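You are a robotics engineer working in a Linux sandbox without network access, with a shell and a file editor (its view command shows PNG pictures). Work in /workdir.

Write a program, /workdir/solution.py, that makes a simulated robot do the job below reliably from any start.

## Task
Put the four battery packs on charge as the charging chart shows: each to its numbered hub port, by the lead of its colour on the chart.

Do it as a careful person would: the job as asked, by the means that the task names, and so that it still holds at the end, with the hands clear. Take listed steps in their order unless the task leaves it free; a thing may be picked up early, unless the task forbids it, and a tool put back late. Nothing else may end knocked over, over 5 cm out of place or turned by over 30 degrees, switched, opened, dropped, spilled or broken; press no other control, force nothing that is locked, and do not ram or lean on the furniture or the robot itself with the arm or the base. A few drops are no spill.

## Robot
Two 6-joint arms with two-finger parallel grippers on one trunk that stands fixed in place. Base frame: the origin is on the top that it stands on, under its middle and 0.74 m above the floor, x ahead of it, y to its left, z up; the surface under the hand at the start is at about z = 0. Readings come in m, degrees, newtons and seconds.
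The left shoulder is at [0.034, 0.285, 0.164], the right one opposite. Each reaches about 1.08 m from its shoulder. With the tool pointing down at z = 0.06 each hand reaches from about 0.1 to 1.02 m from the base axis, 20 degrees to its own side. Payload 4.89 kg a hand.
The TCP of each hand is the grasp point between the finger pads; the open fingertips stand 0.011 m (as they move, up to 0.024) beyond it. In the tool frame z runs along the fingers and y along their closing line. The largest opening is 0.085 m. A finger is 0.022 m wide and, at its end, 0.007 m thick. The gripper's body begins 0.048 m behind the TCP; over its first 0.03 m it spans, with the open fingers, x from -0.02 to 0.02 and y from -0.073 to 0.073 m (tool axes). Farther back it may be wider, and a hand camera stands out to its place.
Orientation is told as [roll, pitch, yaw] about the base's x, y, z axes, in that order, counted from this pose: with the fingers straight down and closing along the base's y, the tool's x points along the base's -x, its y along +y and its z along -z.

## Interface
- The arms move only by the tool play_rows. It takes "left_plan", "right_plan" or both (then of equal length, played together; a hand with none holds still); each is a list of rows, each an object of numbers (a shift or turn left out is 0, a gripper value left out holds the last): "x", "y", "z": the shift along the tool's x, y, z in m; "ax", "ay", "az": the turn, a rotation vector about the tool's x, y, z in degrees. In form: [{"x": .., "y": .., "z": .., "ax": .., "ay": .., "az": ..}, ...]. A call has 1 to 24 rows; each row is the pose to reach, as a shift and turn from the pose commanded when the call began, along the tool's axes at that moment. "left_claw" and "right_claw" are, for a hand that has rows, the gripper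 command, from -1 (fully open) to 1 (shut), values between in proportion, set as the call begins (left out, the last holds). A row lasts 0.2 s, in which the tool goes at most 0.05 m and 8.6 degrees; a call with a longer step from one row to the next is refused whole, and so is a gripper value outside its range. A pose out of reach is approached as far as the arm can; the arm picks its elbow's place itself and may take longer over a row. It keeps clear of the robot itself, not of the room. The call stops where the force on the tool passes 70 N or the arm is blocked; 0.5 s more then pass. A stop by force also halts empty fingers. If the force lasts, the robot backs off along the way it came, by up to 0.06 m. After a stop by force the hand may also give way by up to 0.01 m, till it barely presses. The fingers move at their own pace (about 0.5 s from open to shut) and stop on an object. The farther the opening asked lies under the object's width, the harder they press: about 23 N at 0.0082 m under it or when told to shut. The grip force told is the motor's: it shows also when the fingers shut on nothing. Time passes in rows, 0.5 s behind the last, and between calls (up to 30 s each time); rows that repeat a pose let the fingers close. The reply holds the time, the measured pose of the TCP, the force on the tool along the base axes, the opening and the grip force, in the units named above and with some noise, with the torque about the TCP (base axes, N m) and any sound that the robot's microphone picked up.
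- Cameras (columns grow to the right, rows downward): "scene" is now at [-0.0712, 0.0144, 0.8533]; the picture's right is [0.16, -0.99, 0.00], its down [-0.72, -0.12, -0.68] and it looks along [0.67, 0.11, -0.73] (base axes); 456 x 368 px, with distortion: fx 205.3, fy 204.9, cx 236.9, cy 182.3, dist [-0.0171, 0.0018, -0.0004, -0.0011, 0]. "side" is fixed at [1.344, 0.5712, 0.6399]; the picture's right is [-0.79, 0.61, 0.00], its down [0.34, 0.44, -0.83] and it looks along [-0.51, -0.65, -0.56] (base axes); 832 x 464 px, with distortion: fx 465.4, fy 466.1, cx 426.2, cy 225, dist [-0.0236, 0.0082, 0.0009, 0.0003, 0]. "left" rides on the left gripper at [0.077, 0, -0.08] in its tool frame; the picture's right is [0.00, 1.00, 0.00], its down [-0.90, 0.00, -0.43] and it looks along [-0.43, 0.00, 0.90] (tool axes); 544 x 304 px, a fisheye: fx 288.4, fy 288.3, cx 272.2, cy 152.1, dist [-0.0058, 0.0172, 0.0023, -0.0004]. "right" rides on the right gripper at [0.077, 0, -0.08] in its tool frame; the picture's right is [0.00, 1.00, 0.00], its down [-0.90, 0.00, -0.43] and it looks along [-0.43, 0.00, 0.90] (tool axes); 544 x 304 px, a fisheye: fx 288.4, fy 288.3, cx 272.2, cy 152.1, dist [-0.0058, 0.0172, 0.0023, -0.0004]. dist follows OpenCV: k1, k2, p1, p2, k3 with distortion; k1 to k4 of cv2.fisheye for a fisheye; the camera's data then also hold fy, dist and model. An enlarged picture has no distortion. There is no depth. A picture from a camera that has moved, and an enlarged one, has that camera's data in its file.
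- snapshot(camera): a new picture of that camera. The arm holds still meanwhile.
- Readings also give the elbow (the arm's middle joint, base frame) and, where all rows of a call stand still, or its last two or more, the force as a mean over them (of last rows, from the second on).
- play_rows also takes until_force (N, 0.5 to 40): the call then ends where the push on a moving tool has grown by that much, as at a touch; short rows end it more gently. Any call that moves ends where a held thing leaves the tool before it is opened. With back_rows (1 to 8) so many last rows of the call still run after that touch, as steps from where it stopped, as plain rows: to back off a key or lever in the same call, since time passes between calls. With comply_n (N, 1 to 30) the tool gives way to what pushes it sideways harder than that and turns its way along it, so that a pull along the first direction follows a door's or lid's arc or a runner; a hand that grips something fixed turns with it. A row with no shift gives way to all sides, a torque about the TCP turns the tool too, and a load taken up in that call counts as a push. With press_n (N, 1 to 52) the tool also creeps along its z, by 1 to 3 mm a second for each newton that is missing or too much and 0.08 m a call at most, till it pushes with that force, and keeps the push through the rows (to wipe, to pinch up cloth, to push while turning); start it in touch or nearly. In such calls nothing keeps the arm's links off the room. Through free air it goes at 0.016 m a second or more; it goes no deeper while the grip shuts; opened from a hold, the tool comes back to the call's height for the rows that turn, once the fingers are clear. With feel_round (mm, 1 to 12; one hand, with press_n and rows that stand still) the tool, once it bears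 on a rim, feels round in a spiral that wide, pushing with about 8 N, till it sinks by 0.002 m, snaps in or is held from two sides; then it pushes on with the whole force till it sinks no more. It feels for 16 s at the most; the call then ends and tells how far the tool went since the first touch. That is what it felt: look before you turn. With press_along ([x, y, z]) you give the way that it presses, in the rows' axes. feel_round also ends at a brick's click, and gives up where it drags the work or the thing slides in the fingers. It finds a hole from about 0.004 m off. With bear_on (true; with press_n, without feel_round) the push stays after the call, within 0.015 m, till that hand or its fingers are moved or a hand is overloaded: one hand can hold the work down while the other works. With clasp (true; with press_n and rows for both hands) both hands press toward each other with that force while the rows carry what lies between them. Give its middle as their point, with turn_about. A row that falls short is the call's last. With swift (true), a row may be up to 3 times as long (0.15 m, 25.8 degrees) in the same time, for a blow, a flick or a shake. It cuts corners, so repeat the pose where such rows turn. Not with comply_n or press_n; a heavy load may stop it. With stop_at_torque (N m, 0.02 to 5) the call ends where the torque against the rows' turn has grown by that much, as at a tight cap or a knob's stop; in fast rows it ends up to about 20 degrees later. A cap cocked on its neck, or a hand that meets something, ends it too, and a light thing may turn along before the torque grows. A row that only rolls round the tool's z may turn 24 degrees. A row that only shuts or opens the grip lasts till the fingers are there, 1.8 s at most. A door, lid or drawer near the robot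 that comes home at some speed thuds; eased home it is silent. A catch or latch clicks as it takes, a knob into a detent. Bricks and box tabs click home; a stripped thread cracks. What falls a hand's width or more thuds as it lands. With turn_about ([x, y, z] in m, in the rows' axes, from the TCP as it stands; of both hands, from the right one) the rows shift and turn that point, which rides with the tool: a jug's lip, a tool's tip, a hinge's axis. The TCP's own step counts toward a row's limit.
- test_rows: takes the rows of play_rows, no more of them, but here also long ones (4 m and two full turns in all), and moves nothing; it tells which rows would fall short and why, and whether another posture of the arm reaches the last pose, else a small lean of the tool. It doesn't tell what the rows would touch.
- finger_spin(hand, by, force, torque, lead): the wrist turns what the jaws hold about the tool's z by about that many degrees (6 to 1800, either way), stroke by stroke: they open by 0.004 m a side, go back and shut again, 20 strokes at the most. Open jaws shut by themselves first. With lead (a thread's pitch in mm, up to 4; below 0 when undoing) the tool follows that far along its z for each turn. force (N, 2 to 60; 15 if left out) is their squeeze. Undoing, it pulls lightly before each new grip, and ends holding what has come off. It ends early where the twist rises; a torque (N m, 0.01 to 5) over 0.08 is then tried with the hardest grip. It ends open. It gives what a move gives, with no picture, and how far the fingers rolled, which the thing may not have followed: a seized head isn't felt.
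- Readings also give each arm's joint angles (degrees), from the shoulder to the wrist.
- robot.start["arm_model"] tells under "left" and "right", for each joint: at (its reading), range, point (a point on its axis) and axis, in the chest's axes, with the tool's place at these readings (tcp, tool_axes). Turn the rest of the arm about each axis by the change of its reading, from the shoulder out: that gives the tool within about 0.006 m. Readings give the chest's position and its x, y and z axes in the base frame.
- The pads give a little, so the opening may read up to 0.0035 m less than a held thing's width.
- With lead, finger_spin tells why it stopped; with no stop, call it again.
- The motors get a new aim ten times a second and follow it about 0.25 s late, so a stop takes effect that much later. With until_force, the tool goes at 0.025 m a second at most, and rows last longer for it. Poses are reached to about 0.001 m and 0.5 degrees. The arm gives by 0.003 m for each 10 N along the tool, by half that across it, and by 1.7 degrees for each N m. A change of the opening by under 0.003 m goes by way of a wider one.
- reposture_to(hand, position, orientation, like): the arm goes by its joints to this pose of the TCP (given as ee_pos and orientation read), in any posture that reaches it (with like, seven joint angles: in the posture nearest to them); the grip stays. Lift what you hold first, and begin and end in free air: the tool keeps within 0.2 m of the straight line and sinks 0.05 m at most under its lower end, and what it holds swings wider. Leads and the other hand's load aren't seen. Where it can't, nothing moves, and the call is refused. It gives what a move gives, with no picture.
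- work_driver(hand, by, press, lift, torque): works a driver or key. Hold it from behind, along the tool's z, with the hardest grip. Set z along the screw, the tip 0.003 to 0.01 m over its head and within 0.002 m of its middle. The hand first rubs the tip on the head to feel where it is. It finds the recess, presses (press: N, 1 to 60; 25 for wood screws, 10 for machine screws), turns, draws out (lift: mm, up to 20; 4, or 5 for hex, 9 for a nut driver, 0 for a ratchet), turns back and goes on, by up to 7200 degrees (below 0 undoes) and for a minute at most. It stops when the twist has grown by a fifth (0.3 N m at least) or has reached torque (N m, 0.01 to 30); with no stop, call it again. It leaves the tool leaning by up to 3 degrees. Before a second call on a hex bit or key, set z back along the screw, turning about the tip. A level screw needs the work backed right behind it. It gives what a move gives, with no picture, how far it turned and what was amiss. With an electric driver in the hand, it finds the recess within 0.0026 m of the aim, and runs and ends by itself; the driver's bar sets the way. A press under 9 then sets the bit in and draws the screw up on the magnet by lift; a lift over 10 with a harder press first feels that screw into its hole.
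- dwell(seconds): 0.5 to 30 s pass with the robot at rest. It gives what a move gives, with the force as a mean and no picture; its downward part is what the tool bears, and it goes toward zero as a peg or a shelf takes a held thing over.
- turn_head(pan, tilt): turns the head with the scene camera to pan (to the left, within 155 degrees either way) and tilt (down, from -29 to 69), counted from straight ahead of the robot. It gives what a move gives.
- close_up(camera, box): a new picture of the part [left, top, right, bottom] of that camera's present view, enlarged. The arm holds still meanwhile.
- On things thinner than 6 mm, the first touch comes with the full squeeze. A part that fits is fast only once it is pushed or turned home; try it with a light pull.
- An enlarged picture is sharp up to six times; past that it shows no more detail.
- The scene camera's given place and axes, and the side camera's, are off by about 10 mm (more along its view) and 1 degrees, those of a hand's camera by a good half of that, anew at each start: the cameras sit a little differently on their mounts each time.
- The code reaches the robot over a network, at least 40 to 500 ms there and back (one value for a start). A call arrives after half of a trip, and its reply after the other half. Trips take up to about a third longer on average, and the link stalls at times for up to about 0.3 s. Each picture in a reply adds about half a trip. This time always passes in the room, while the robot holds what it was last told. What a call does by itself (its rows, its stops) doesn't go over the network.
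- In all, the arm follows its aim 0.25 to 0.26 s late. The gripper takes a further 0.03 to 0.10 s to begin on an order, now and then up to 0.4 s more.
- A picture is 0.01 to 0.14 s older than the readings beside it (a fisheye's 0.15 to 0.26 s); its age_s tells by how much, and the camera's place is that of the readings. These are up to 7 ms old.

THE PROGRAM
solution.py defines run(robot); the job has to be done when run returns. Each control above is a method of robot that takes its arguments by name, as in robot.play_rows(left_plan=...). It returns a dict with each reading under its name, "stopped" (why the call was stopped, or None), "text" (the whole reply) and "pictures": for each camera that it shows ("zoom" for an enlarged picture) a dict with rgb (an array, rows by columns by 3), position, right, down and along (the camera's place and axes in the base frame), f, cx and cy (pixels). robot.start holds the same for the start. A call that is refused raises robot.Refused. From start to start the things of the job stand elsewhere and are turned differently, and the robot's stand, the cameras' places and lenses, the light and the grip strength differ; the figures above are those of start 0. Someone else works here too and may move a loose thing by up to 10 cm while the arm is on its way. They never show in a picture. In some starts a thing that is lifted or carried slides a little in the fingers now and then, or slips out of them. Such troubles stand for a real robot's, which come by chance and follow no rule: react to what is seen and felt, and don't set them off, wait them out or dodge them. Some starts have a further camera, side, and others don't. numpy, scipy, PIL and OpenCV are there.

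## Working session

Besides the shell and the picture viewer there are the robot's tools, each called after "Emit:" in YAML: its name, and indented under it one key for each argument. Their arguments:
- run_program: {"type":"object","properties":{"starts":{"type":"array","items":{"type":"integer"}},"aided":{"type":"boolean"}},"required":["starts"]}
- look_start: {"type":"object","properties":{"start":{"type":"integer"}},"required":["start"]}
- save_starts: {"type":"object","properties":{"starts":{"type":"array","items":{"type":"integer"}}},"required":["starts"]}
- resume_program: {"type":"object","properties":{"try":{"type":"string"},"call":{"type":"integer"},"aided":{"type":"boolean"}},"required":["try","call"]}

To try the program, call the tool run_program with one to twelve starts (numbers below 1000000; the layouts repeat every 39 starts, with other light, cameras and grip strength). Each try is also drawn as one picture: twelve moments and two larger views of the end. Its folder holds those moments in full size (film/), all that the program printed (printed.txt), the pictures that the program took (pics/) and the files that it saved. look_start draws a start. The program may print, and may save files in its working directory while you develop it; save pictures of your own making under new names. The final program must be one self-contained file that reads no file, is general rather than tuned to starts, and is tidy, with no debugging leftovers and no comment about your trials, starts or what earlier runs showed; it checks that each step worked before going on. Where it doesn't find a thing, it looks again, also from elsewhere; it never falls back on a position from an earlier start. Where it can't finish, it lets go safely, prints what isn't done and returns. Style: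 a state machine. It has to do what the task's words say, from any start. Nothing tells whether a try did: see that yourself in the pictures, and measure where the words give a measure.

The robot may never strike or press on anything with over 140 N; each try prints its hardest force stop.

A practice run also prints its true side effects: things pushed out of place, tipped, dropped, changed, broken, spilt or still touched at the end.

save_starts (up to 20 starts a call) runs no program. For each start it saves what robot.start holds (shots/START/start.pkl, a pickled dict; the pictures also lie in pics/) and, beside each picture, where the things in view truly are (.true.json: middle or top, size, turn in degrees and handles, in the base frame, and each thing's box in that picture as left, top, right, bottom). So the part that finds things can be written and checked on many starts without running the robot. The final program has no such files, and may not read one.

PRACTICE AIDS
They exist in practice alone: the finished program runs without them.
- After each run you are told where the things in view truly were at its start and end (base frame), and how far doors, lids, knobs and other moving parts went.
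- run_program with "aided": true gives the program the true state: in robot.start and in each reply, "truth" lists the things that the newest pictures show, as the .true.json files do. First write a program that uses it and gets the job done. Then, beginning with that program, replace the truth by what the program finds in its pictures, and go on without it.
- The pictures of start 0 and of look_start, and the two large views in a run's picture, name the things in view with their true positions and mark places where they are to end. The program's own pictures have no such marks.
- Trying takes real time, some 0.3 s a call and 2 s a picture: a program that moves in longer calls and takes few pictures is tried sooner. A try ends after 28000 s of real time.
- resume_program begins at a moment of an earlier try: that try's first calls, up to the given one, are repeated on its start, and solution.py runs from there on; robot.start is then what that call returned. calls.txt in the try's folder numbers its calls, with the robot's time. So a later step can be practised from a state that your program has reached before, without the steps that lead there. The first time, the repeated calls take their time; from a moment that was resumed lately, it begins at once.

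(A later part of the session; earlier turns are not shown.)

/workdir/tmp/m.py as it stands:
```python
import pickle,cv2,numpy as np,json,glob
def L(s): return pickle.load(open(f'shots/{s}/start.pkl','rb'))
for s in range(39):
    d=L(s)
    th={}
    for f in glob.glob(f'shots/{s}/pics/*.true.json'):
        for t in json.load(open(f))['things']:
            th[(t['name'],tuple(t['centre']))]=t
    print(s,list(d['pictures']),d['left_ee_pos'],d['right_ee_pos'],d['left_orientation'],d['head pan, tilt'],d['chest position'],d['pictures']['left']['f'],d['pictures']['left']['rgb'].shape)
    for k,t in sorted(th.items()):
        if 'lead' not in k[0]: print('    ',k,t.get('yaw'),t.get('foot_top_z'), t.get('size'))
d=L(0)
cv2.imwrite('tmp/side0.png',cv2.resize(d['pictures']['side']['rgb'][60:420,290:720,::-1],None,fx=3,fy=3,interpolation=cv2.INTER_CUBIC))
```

```bash
cd /workdir; python3 tmp/m.py > tmp/m.txt; grep -v '^ ' tmp/m.txt | cut -c1-150; grep 'battery' tmp/m.txt | sort | uniq -c;  grep 'chart' tmp/m.txt | sort | uniq -c; grep -v -E 'chart|battery|plug' tmp/m.txt | grep '^ '
```

```text
0 ['scene', 'right', 'left', 'side'] [0.527, 0.1924, 0.321] [0.4923, -0.2692, 0.3685] [0.0, 0.0, 0.0] [9.2, 46.9] [0.0, -0.0001, 0.164] 288.4 (304, 54
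1 ['scene', 'right', 'left', 'side'] [0.5156, 0.2213, 0.3449] [0.543, -0.2441, 0.2751] [0.0, 0.0, 0.0] [0.7, 42.0] [0.0001, -0.0001, 0.1638] 288.4 (30
2 ['scene', 'right', 'left', 'side'] [0.5254, 0.1972, 0.3332] [0.5858, -0.3072, 0.2673] [0.0, 0.0, 0.0] [-5.5, 42.7] [0.0001, 0.0001, 0.164] 288.4 (30
3 ['scene', 'right', 'left', 'side'] [0.5415, 0.147, 0.3373] [0.5448, -0.312, 0.3044] [0.0, 0.0, 0.0] [-7.6, 38.4] [-0.0001, 0.0003, 0.1639] 288.4 (30
4 ['scene', 'right', 'left', 'side'] [0.56, 0.2439, 0.2878] [0.5493, -0.2775, 0.3697] [0.0, 0.0, 0.0] [0.2, 42.8] [-0.0, 0.0001, 0.164] 288.4 (304, 54
5 ['scene', 'right', 'left', 'side'] [0.5439, 0.1378, 0.2634] [0.5252, -0.197, 0.3299] [0.0, 0.0, 0.0] [1.6, 43.4] [-0.0001, -0.0, 0.1641] 288.4 (304,
6 ['scene', 'right', 'left', 'side'] [0.531, 0.1812, 0.2653] [0.5949, -0.3266, 0.3019] [-0.1, 0.0, 0.0] [-5.8, 48.8] [0.0002, -0.0, 0.1639] 288.4 (304
7 ['scene', 'right', 'left', 'side'] [0.5363, 0.1657, 0.323] [0.5124, -0.2278, 0.3109] [0.0, 0.0, 0.0] [-8.5, 43.1] [0.0001, -0.0, 0.164] 288.4 (304, 
8 ['scene', 'right', 'left', 'side'] [0.5379, 0.1596, 0.3196] [0.5016, -0.2511, 0.3074] [0.0, 0.0, 0.0] [-6.3, 35.9] [0.0001, -0.0001, 0.1638] 288.4 (
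9 ['scene', 'right', 'left', 'side'] [0.6062, 0.2417, 0.275] [0.5689, -0.2482, 0.3385] [0.0, -0.1, 0.0] [-7.5, 40.6] [-0.0, 0.0, 0.1639] 288.4 (304, 5
10 ['scene', 'right', 'left', 'side'] [0.616, 0.2713, 0.3459] [0.5776, -0.304, 0.3253] [0.0, 0.0, 0.0] [-5.9, 43.4] [0.0002, -0.0001, 0.164] 288.4 (30
11 ['scene', 'right', 'left', 'side'] [0.5275, 0.1913, 0.3373] [0.6262, -0.2636, 0.2688] [0.0, 0.0, 0.0] [-6.5, 35.1] [-0.0001, 0.0003, 0.1641] 288.4 
12 ['scene', 'right', 'left', 'side'] [0.5243, 0.1999, 0.2791] [0.4741, -0.3003, 0.3234] [0.0, 0.0, 0.0] [-17.6, 48.9] [0.0001, 0.0, 0.1641] 288.4 (30
13 ['scene', 'right', 'left', 'side'] [0.5422, 0.1452, 0.3324] [0.483, -0.2852, 0.3215] [0.0, 0.0, 0.0] [9.2, 50.5] [0.0, -0.0001, 0.164] 288.4 (304, 
14 ['scene', 'right', 'left', 'side'] [0.5563, 0.2203, 0.2964] [0.5585, -0.2327, 0.3054] [0.0, 0.0, 0.0] [-12.2, 36.5] [-0.0, 0.0001, 0.1642] 288.4 (3
15 ['scene', 'right', 'left', 'side'] [0.6491, 0.2799, 0.3112] [0.5533, -0.2684, 0.3376] [0.0, 0.0, 0.0] [-0.4, 42.0] [-0.0001, 0.0001, 0.164] 288.4 (
16 ['scene', 'right', 'left', 'side'] [0.6282, 0.3357, 0.3075] [0.5954, -0.2811, 0.3701] [0.0, 0.0, 0.0] [-1.7, 47.7] [0.0001, 0.0001, 0.164] 288.4 (3
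17 ['scene', 'right', 'left', 'side'] [0.516, 0.221, 0.3511] [0.4782, -0.2932, 0.2837] [0.0, 0.0, 0.0] [0.8, 39.2] [-0.0, -0.0001, 0.164] 288.4 (304, 
18 ['scene', 'right', 'left', 'side'] [0.5735, 0.1638, 0.2666] [0.5165, -0.2192, 0.366] [0.0, 0.0, 0.0] [-14.4, 50.6] [-0.0, -0.0001, 0.164] 288.4 (30
19 ['scene', 'right', 'left', 'side'] [0.5731, 0.1924, 0.3079] [0.6339, -0.2592, 0.3216] [0.0, 0.0, 0.0] [-7.1, 37.5] [-0.0001, 0.0, 0.164] 288.4 (304
20 ['scene', 'right', 'left', 'side'] [0.531, 0.1819, 0.355] [0.6207, -0.304, 0.297] [0.0, 0.0, 0.0] [-6.6, 51.5] [0.0, -0.0001, 0.164] 288.4 (304, 54
21 ['scene', 'right', 'left', 'side'] [0.6039, 0.3088, 0.3286] [0.5402, -0.1514, 0.3106] [0.0, 0.0, 0.0] [3.5, 34.3] [0.0001, -0.0, 0.164] 288.4 (304,
22 ['scene', 'right', 'left', 'side'] [0.6286, 0.2144, 0.2942] [0.5834, -0.22, 0.2637] [0.0, 0.0, 0.0] [-9.8, 43.3] [-0.0001, -0.0002, 0.1641] 288.4 (
23 ['scene', 'right', 'left', 'side'] [0.5384, 0.1568, 0.3133] [0.5184, -0.2153, 0.3589] [0.0, 0.0, 0.0] [-1.7, 41.8] [-0.0001, 0.0, 0.1639] 288.4 (30
24 ['scene', 'right', 'left', 'side'] [0.5177, 0.2158, 0.3048] [0.4807, -0.2896, 0.2977] [0.0, 0.0, 0.0] [-13.2, 39.3] [0.0001, 0.0001, 0.1639] 288.4 
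25 ['scene', 'right', 'left', 'side'] [0.5398, 0.1532, 0.3636] [0.522, -0.2055, 0.2913] [0.0, 0.0, 0.0] [-2.7, 45.2] [-0.0001, -0.0001, 0.1639] 288.4 
26 ['scene', 'right', 'left', 'side'] [0.5425, 0.143, 0.2778] [0.4848, -0.2826, 0.321] [0.0, 0.0, 0.0] [10.3, 42.2] [0.0001, -0.0002, 0.1642] 288.4 (3
27 ['scene', 'right', 'left', 'side'] [0.6392, 0.3028, 0.2838] [0.5539, -0.2792, 0.2602] [0.0, 0.0, 0.0] [-1.8, 44.5] [-0.0001, 0.0, 0.1642] 288.4 (30
28 ['scene', 'right', 'left', 'side'] [0.6448, 0.197, 0.2777] [0.495, -0.2638, 0.2953] [0.0, 0.0, 0.0] [-6.0, 47.4] [-0.0, 0.0, 0.1641] 288.4 (304, 54
29 ['scene', 'right', 'left', 'side'] [0.5339, 0.1724, 0.327] [0.6409, -0.2971, 0.3097] [0.0, 0.0, 0.0] [-0.2, 45.9] [0.0, -0.0001, 0.164] 288.4 (304,
30 ['scene', 'right', 'left', 'side'] [0.5427, 0.143, 0.3337] [0.6275, -0.3309, 0.3167] [0.0, 0.0, 0.0] [-0.7, 42.4] [-0.0, -0.0, 0.1639] 288.4 (304, 
31 ['scene', 'right', 'left', 'side'] [0.5346, 0.1701, 0.3106] [0.5243, -0.3122, 0.3663] [0.0, 0.0, 0.0] [-1.5, 50.1] [-0.0, -0.0, 0.164] 288.4 (304, 
32 ['scene', 'right', 'left', 'side'] [0.5348, 0.1696, 0.2962] [0.4994, -0.2553, 0.2728] [0.0, 0.0, 0.0] [-9.2, 49.7] [-0.0001, -0.0, 0.164] 288.4 (30
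33 ['scene', 'right', 'left', 'side'] [0.5985, 0.2051, 0.3127] [0.5963, -0.2821, 0.3641] [0.0, 0.0, 0.0] [-12.3, 37.6] [-0.0001, 0.0002, 0.1639] 288.4
34 ['scene', 'right', 'left', 'side'] [0.5168, 0.2183, 0.3104] [0.5236, -0.2018, 0.3666] [0.0, 0.0, 0.0] [-2.2, 42.9] [-0.0001, -0.0, 0.1638] 288.4 (3
35 ['scene', 'right', 'left', 'side'] [0.5312, 0.1809, 0.3537] [0.5607, -0.2761, 0.2768] [0.0, 0.0, 0.0] [1.6, 43.4] [-0.0, -0.0001, 0.164] 288.4 (304
36 ['scene', 'right', 'left', 'side'] [0.5193, 0.2128, 0.3562] [0.5725, -0.2788, 0.3316] [0.0, 0.0, 0.0] [-4.4, 46.2] [-0.0001, -0.0, 0.1639] 288.4 (3
37 ['scene', 'right', 'left', 'side'] [0.4933, 0.2672, 0.2827] [0.5255, -0.1956, 0.2625] [0.0, 0.0, 0.0] [2.5, 37.0] [0.0, 0.0, 0.164] 288.4 (304, 544
38 ['scene', 'right', 'left', 'side'] [0.5423, 0.1438, 0.3165] [0.6376, -0.3188, 0.3039] [0.0, 0.0, 0.0] [-17.5, 48.0] [0.0001, 0.0002, 0.1642] 288.4 
      2      ('battery pack', (0.66, -0.15, 0.028)) 90.0 [0.015, 0.041] [0.068, 0.14, 0.026]
      1      ('battery pack', (0.66, -0.2, 0.028)) 90.0 [0.015, 0.041] [0.068, 0.14, 0.026]
     31      ('battery pack', (0.66, -0.25, 0.028)) 90.0 [0.015, 0.041] [0.068, 0.14, 0.026]
      2      ('battery pack', (0.66, -0.26, 0.028)) 90.0 [0.015, 0.041] [0.068, 0.14, 0.026]
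      4      ('battery pack', (0.66, -0.3, 0.028)) 90.0 [0.015, 0.041] [0.068, 0.14, 0.026]
      1      ('battery pack', (0.66, -0.31, 0.028)) 90.0 [0.015, 0.041] [0.068, 0.14, 0.026]
     20      ('battery pack', (0.66, -0.36, 0.028)) 90.0 [0.015, 0.041] [0.068, 0.14, 0.026]
      4      ('battery pack', (0.66, 0.1, 0.028)) 90.0 [0.015, 0.041] [0.068, 0.14, 0.026]
     29      ('battery pack', (0.66, 0.15, 0.028)) 90.0 [0.015, 0.041] [0.068, 0.14, 0.026]
      1      ('battery pack', (0.66, 0.2, 0.028)) 90.0 [0.015, 0.041] [0.068, 0.14, 0.026]
      4      ('battery pack', (0.66, 0.21, 0.028)) 90.0 [0.015, 0.041] [0.068, 0.14, 0.026]
      2      ('battery pack', (0.66, 0.25, 0.028)) 90.0 [0.015, 0.041] [0.068, 0.14, 0.026]
     25      ('battery pack', (0.66, 0.26, 0.028)) 90.0 [0.015, 0.041] [0.068, 0.14, 0.026]
      1      ('battery pack', (0.66, 0.31, 0.028)) 90.0 [0.015, 0.041] [0.068, 0.14, 0.026]
      1      ('battery pack', (0.66, 0.36, 0.028)) 90.0 [0.015, 0.041] [0.068, 0.14, 0.026]
      8      ('charging chart', (0.461, -0.05, 0.133)) 90.0 [0.0, 0.265] [0.42, 0.193, 0.265]
      1      ('charging chart', (0.461, -0.1, 0.133)) 90.0 [0.0, 0.265] [0.42, 0.193, 0.265]
      1      ('charging chart', (0.463, -0.019, 0.133)) 90.0 [0.0, 0.265] [0.42, 0.193, 0.265]
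      1      ('charging chart', (0.465, 0.003, 0.133)) 90.0 [0.0, 0.265] [0.42, 0.193, 0.265]
      1      ('charging chart', (0.468, -0.009, 0.133)) 91.0 [0.0, 0.265] [0.42, 0.193, 0.265]
      1      ('charging chart', (0.468, -0.027, 0.133)) 90.0 [0.0, 0.265] [0.42, 0.193, 0.265]
      1      ('charging chart', (0.468, -0.033, 0.133)) 90.0 [0.0, 0.265] [0.42, 0.193, 0.265]
      1      ('charging chart', (0.468, -0.037, 0.133)) 90.0 [0.0, 0.265] [0.42, 0.193, 0.265]
      1      ('charging chart', (0.468, -0.046, 0.133)) 90.0 [0.0, 0.265] [0.42, 0.193, 0.265]
      1      ('charging chart', (0.468, -0.167, 0.133)) 90.0 [0.0, 0.265] [0.42, 0.193, 0.265]
      1      ('charging chart', (0.469, -0.01, 0.133)) 92.0 [0.0, 0.265] [0.42, 0.193, 0.265]
      1      ('charging chart', (0.469, -0.014, 0.133)) 91.0 [0.0, 0.265] [0.42, 0.193, 0.265]
      1      ('charging chart', (0.469, 0.088, 0.133)) 90.0 [0.0, 0.265] [0.42, 0.193, 0.265]
      1      ('charging chart', (0.47, -0.052, 0.133)) 92.0 [0.0, 0.265] [0.42, 0.193, 0.265]
      1      ('charging chart', (0.47, -0.086, 0.133)) 91.0 [0.0, 0.265] [0.42, 0.193, 0.265]
      1      ('charging chart', (0.471, -0.021, 0.133)) 92.0 [0.0, 0.265] [0.42, 0.193, 0.265]
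      1      ('charging chart', (0.472, -0.03, 0.133)) 90.0 [0.0, 0.265] [0.42, 0.193, 0.265]
      1      ('charging chart', (0.473, -0.047, 0.133)) 92.0 [0.0, 0.265] [0.42, 0.193, 0.265]
      1      ('charging chart', (0.473, -0.084, 0.133)) 90.0 [0.0, 0.265] [0.42, 0.193, 0.265]
      1      ('charging chart', (0.476, -0.087, 0.133)) 90.0 [0.0, 0.265] [0.42, 0.193, 0.265]
      1      ('charging chart', (0.479, -0.065, 0.133)) 90.0 [0.0, 0.265] [0.42, 0.193, 0.265]
```

View /workdir/tmp/side0.png

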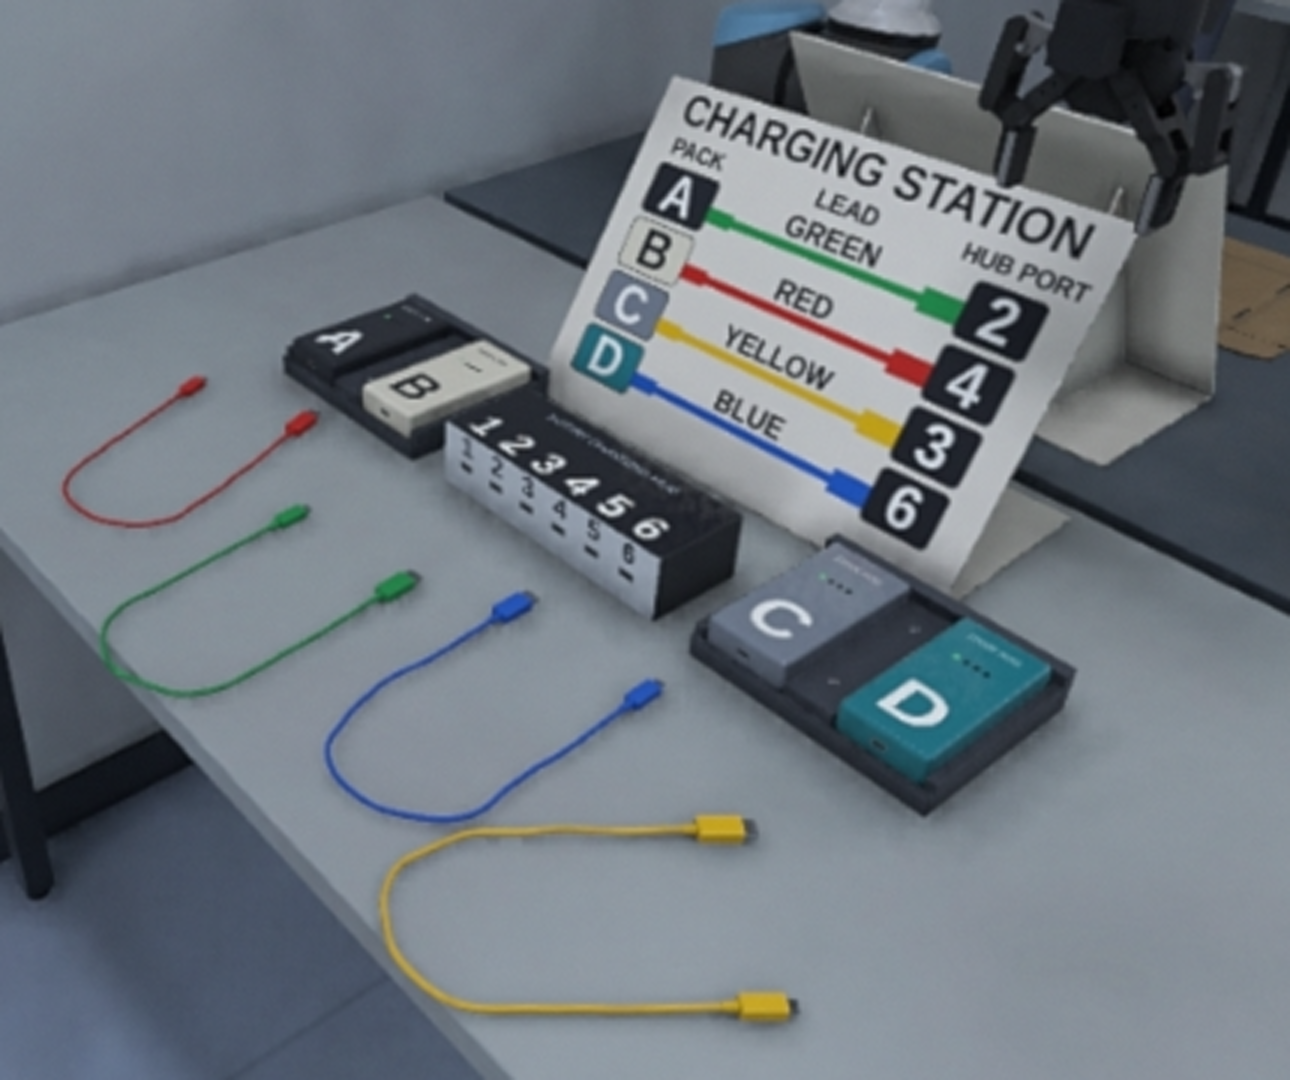

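```bash
cd /workdir; cat > tmp/m2.py <<'E'
import pickle,cv2,numpy as np,json,glob
def L(s): return pickle.load(open(f'shots/{s}/start.pkl','rb'))
for k in range(0,39,12):
    ims=[]
    for s in range(k,min(39,k+12)):
        d=L(s)
        p=d['pictures']['side']
        im=p['rgb'][:,:,::-1].copy()
        print(s,p['position'],im.shape, d['pictures']['left']['dist'], d['pictures']['left']['cx'])
        im=cv2.resize(im,(832,464))[:,150:750].copy()
        cv2.putText(im,str(s),(5,25),0,1,(0,0,255),2)
        ims.append(im)
    while len(ims)%3: ims.append(ims[0]*0)
    cv2.imwrite(f'tmp/sides{k}.png',np.vstack([np.hstack(ims[i:i+3]) for i in range(0,len(ims),3)]))
E
python3 tmp/m2.py
```

```text
0 [1.344  0.5712 0.6399] (464, 832, 3) [-0.0058  0.0172  0.0023 -0.0004] 272.2
1 [1.416  0.839  0.8951] (464, 832, 3) [-0.0058  0.0172  0.0023 -0.0004] 272.2
2 [1.3168 0.5687 0.6985] (464, 832, 3) [-0.0058  0.0172  0.0023 -0.0004] 272.2
3 [0.9666 0.6363 0.8305] (464, 832, 3) [-0.0058  0.0172  0.0023 -0.0004] 272.2
4 [ 1.4103 -0.5029  0.744 ] (464, 832, 3) [-0.0058  0.0172  0.0023 -0.0004] 272.2
5 [1.5216 0.9927 1.3726] (464, 832, 3) [-0.0058  0.0172  0.0023 -0.0004] 272.2
6 [1.5638 1.1782 1.0447] (464, 832, 3) [-0.0058  0.0172  0.0023 -0.0004] 272.2
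7 [1.0846 0.4298 0.935 ] (464, 832, 3) [-0.0058  0.0172  0.0023 -0.0004] 272.2
8 [1.2065 0.7914 1.0878] (464, 832, 3) [-0.0058  0.0172  0.0023 -0.0004] 272.2
9 [1.1991 0.5671 0.7647] (464, 832, 3) [-0.0058  0.0172  0.0023 -0.0004] 272.2
10 [1.7844 0.8364 1.2326] (464, 832, 3) [-0.0058  0.0172  0.0023 -0.0004] 272.2
11 [1.2488 0.3642 0.8945] (464, 832, 3) [-0.0058  0.0172  0.0023 -0.0004] 272.2
12 [1.147  0.45   0.8963] (464, 832, 3) [-0.0058  0.0172  0.0023 -0.0004] 272.2
13 [1.4113 0.8957 0.8023] (464, 832, 3) [-0.0058  0.0172  0.0023 -0.0004] 272.2
14 [1.1309 0.8263 1.06  ] (464, 832, 3) [-0.0058  0.0172  0.0023 -0.0004] 272.2
15 [1.3262 0.4427 0.7922] (464, 832, 3) [-0.0058  0.0172  0.0023 -0.0004] 272.2
16 [1.286  0.6652 0.668 ] (464, 832, 3) [-0.0058  0.0172  0.0023 -0.0004] 272.2
17 [1.2504 0.8398 0.9988] (464, 832, 3) [-0.0058  0.0172  0.0023 -0.0004] 272.2
18 [1.1834 0.5737 0.7579] (464, 832, 3) [-0.0058  0.0172  0.0023 -0.0004] 272.2
19 [1.2791 0.6236 0.6441] (464, 832, 3) [-0.0058  0.0172  0.0023 -0.0004] 272.2
20 [1.094  0.413  0.9282] (464, 832, 3) [-0.0058  0.0172  0.0023 -0.0004] 272.2
21 [1.1807 0.6438 0.8024] (464, 832, 3) [-0.0058  0.0172  0.0023 -0.0004] 272.2
22 [1.3305 0.5155 0.7415] (464, 832, 3) [-0.0058  0.0172  0.0023 -0.0004] 272.2
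23 [1.2031 0.3585 0.9201] (464, 832, 3) [-0.0058  0.0172  0.0023 -0.0004] 272.2
24 [1.0955 0.7926 0.4073] (464, 832, 3) [-0.0058  0.0172  0.0023 -0.0004] 272.2
25 [1.4323 0.763  0.9507] (464, 832, 3) [-0.0058  0.0172  0.0023 -0.0004] 272.2
26 [1.2385 0.532  0.7805] (464, 832, 3) [-0.0058  0.0172  0.0023 -0.0004] 272.2
27 [1.3012 0.3247 0.8883] (464, 832, 3) [-0.0058  0.0172  0.0023 -0.0004] 272.2
28 [1.2005 0.4503 0.8442] (464, 832, 3) [-0.0058  0.0172  0.0023 -0.0004] 272.2
29 [1.3397 0.5845 0.6785] (464, 832, 3) [-0.0058  0.0172  0.0023 -0.0004] 272.2
30 [1.3383 0.5653 0.7675] (464, 832, 3) [-0.0058  0.0172  0.0023 -0.0004] 272.2
31 [1.0868 0.8018 0.3498] (464, 832, 3) [-0.0058  0.0172  0.0023 -0.0004] 272.2
32 [1.7894 0.9681 1.0385] (464, 832, 3) [-0.0058  0.0172  0.0023 -0.0004] 272.2
33 [1.4612 0.5996 1.0812] (464, 832, 3) [-0.0058  0.0172  0.0023 -0.0004] 272.2
34 [1.0892 0.5507 0.825 ] (464, 832, 3) [-0.0058  0.0172  0.0023 -0.0004] 272.2
35 [1.1708 0.5072 0.8549] (464, 832, 3) [-0.0058  0.0172  0.0023 -0.0004] 272.2
36 [1.0799 0.8078 0.3378] (464, 832, 3) [-0.0058  0.0172  0.0023 -0.0004] 272.2
37 [1.1999 0.5492 0.905 ] (464, 832, 3) [-0.0058  0.0172  0.0023 -0.0004] 272.2
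38 [1.318  0.4553 0.7864] (464, 832, 3) [-0.0058  0.0172  0.0023 -0.0004] 272.2
```

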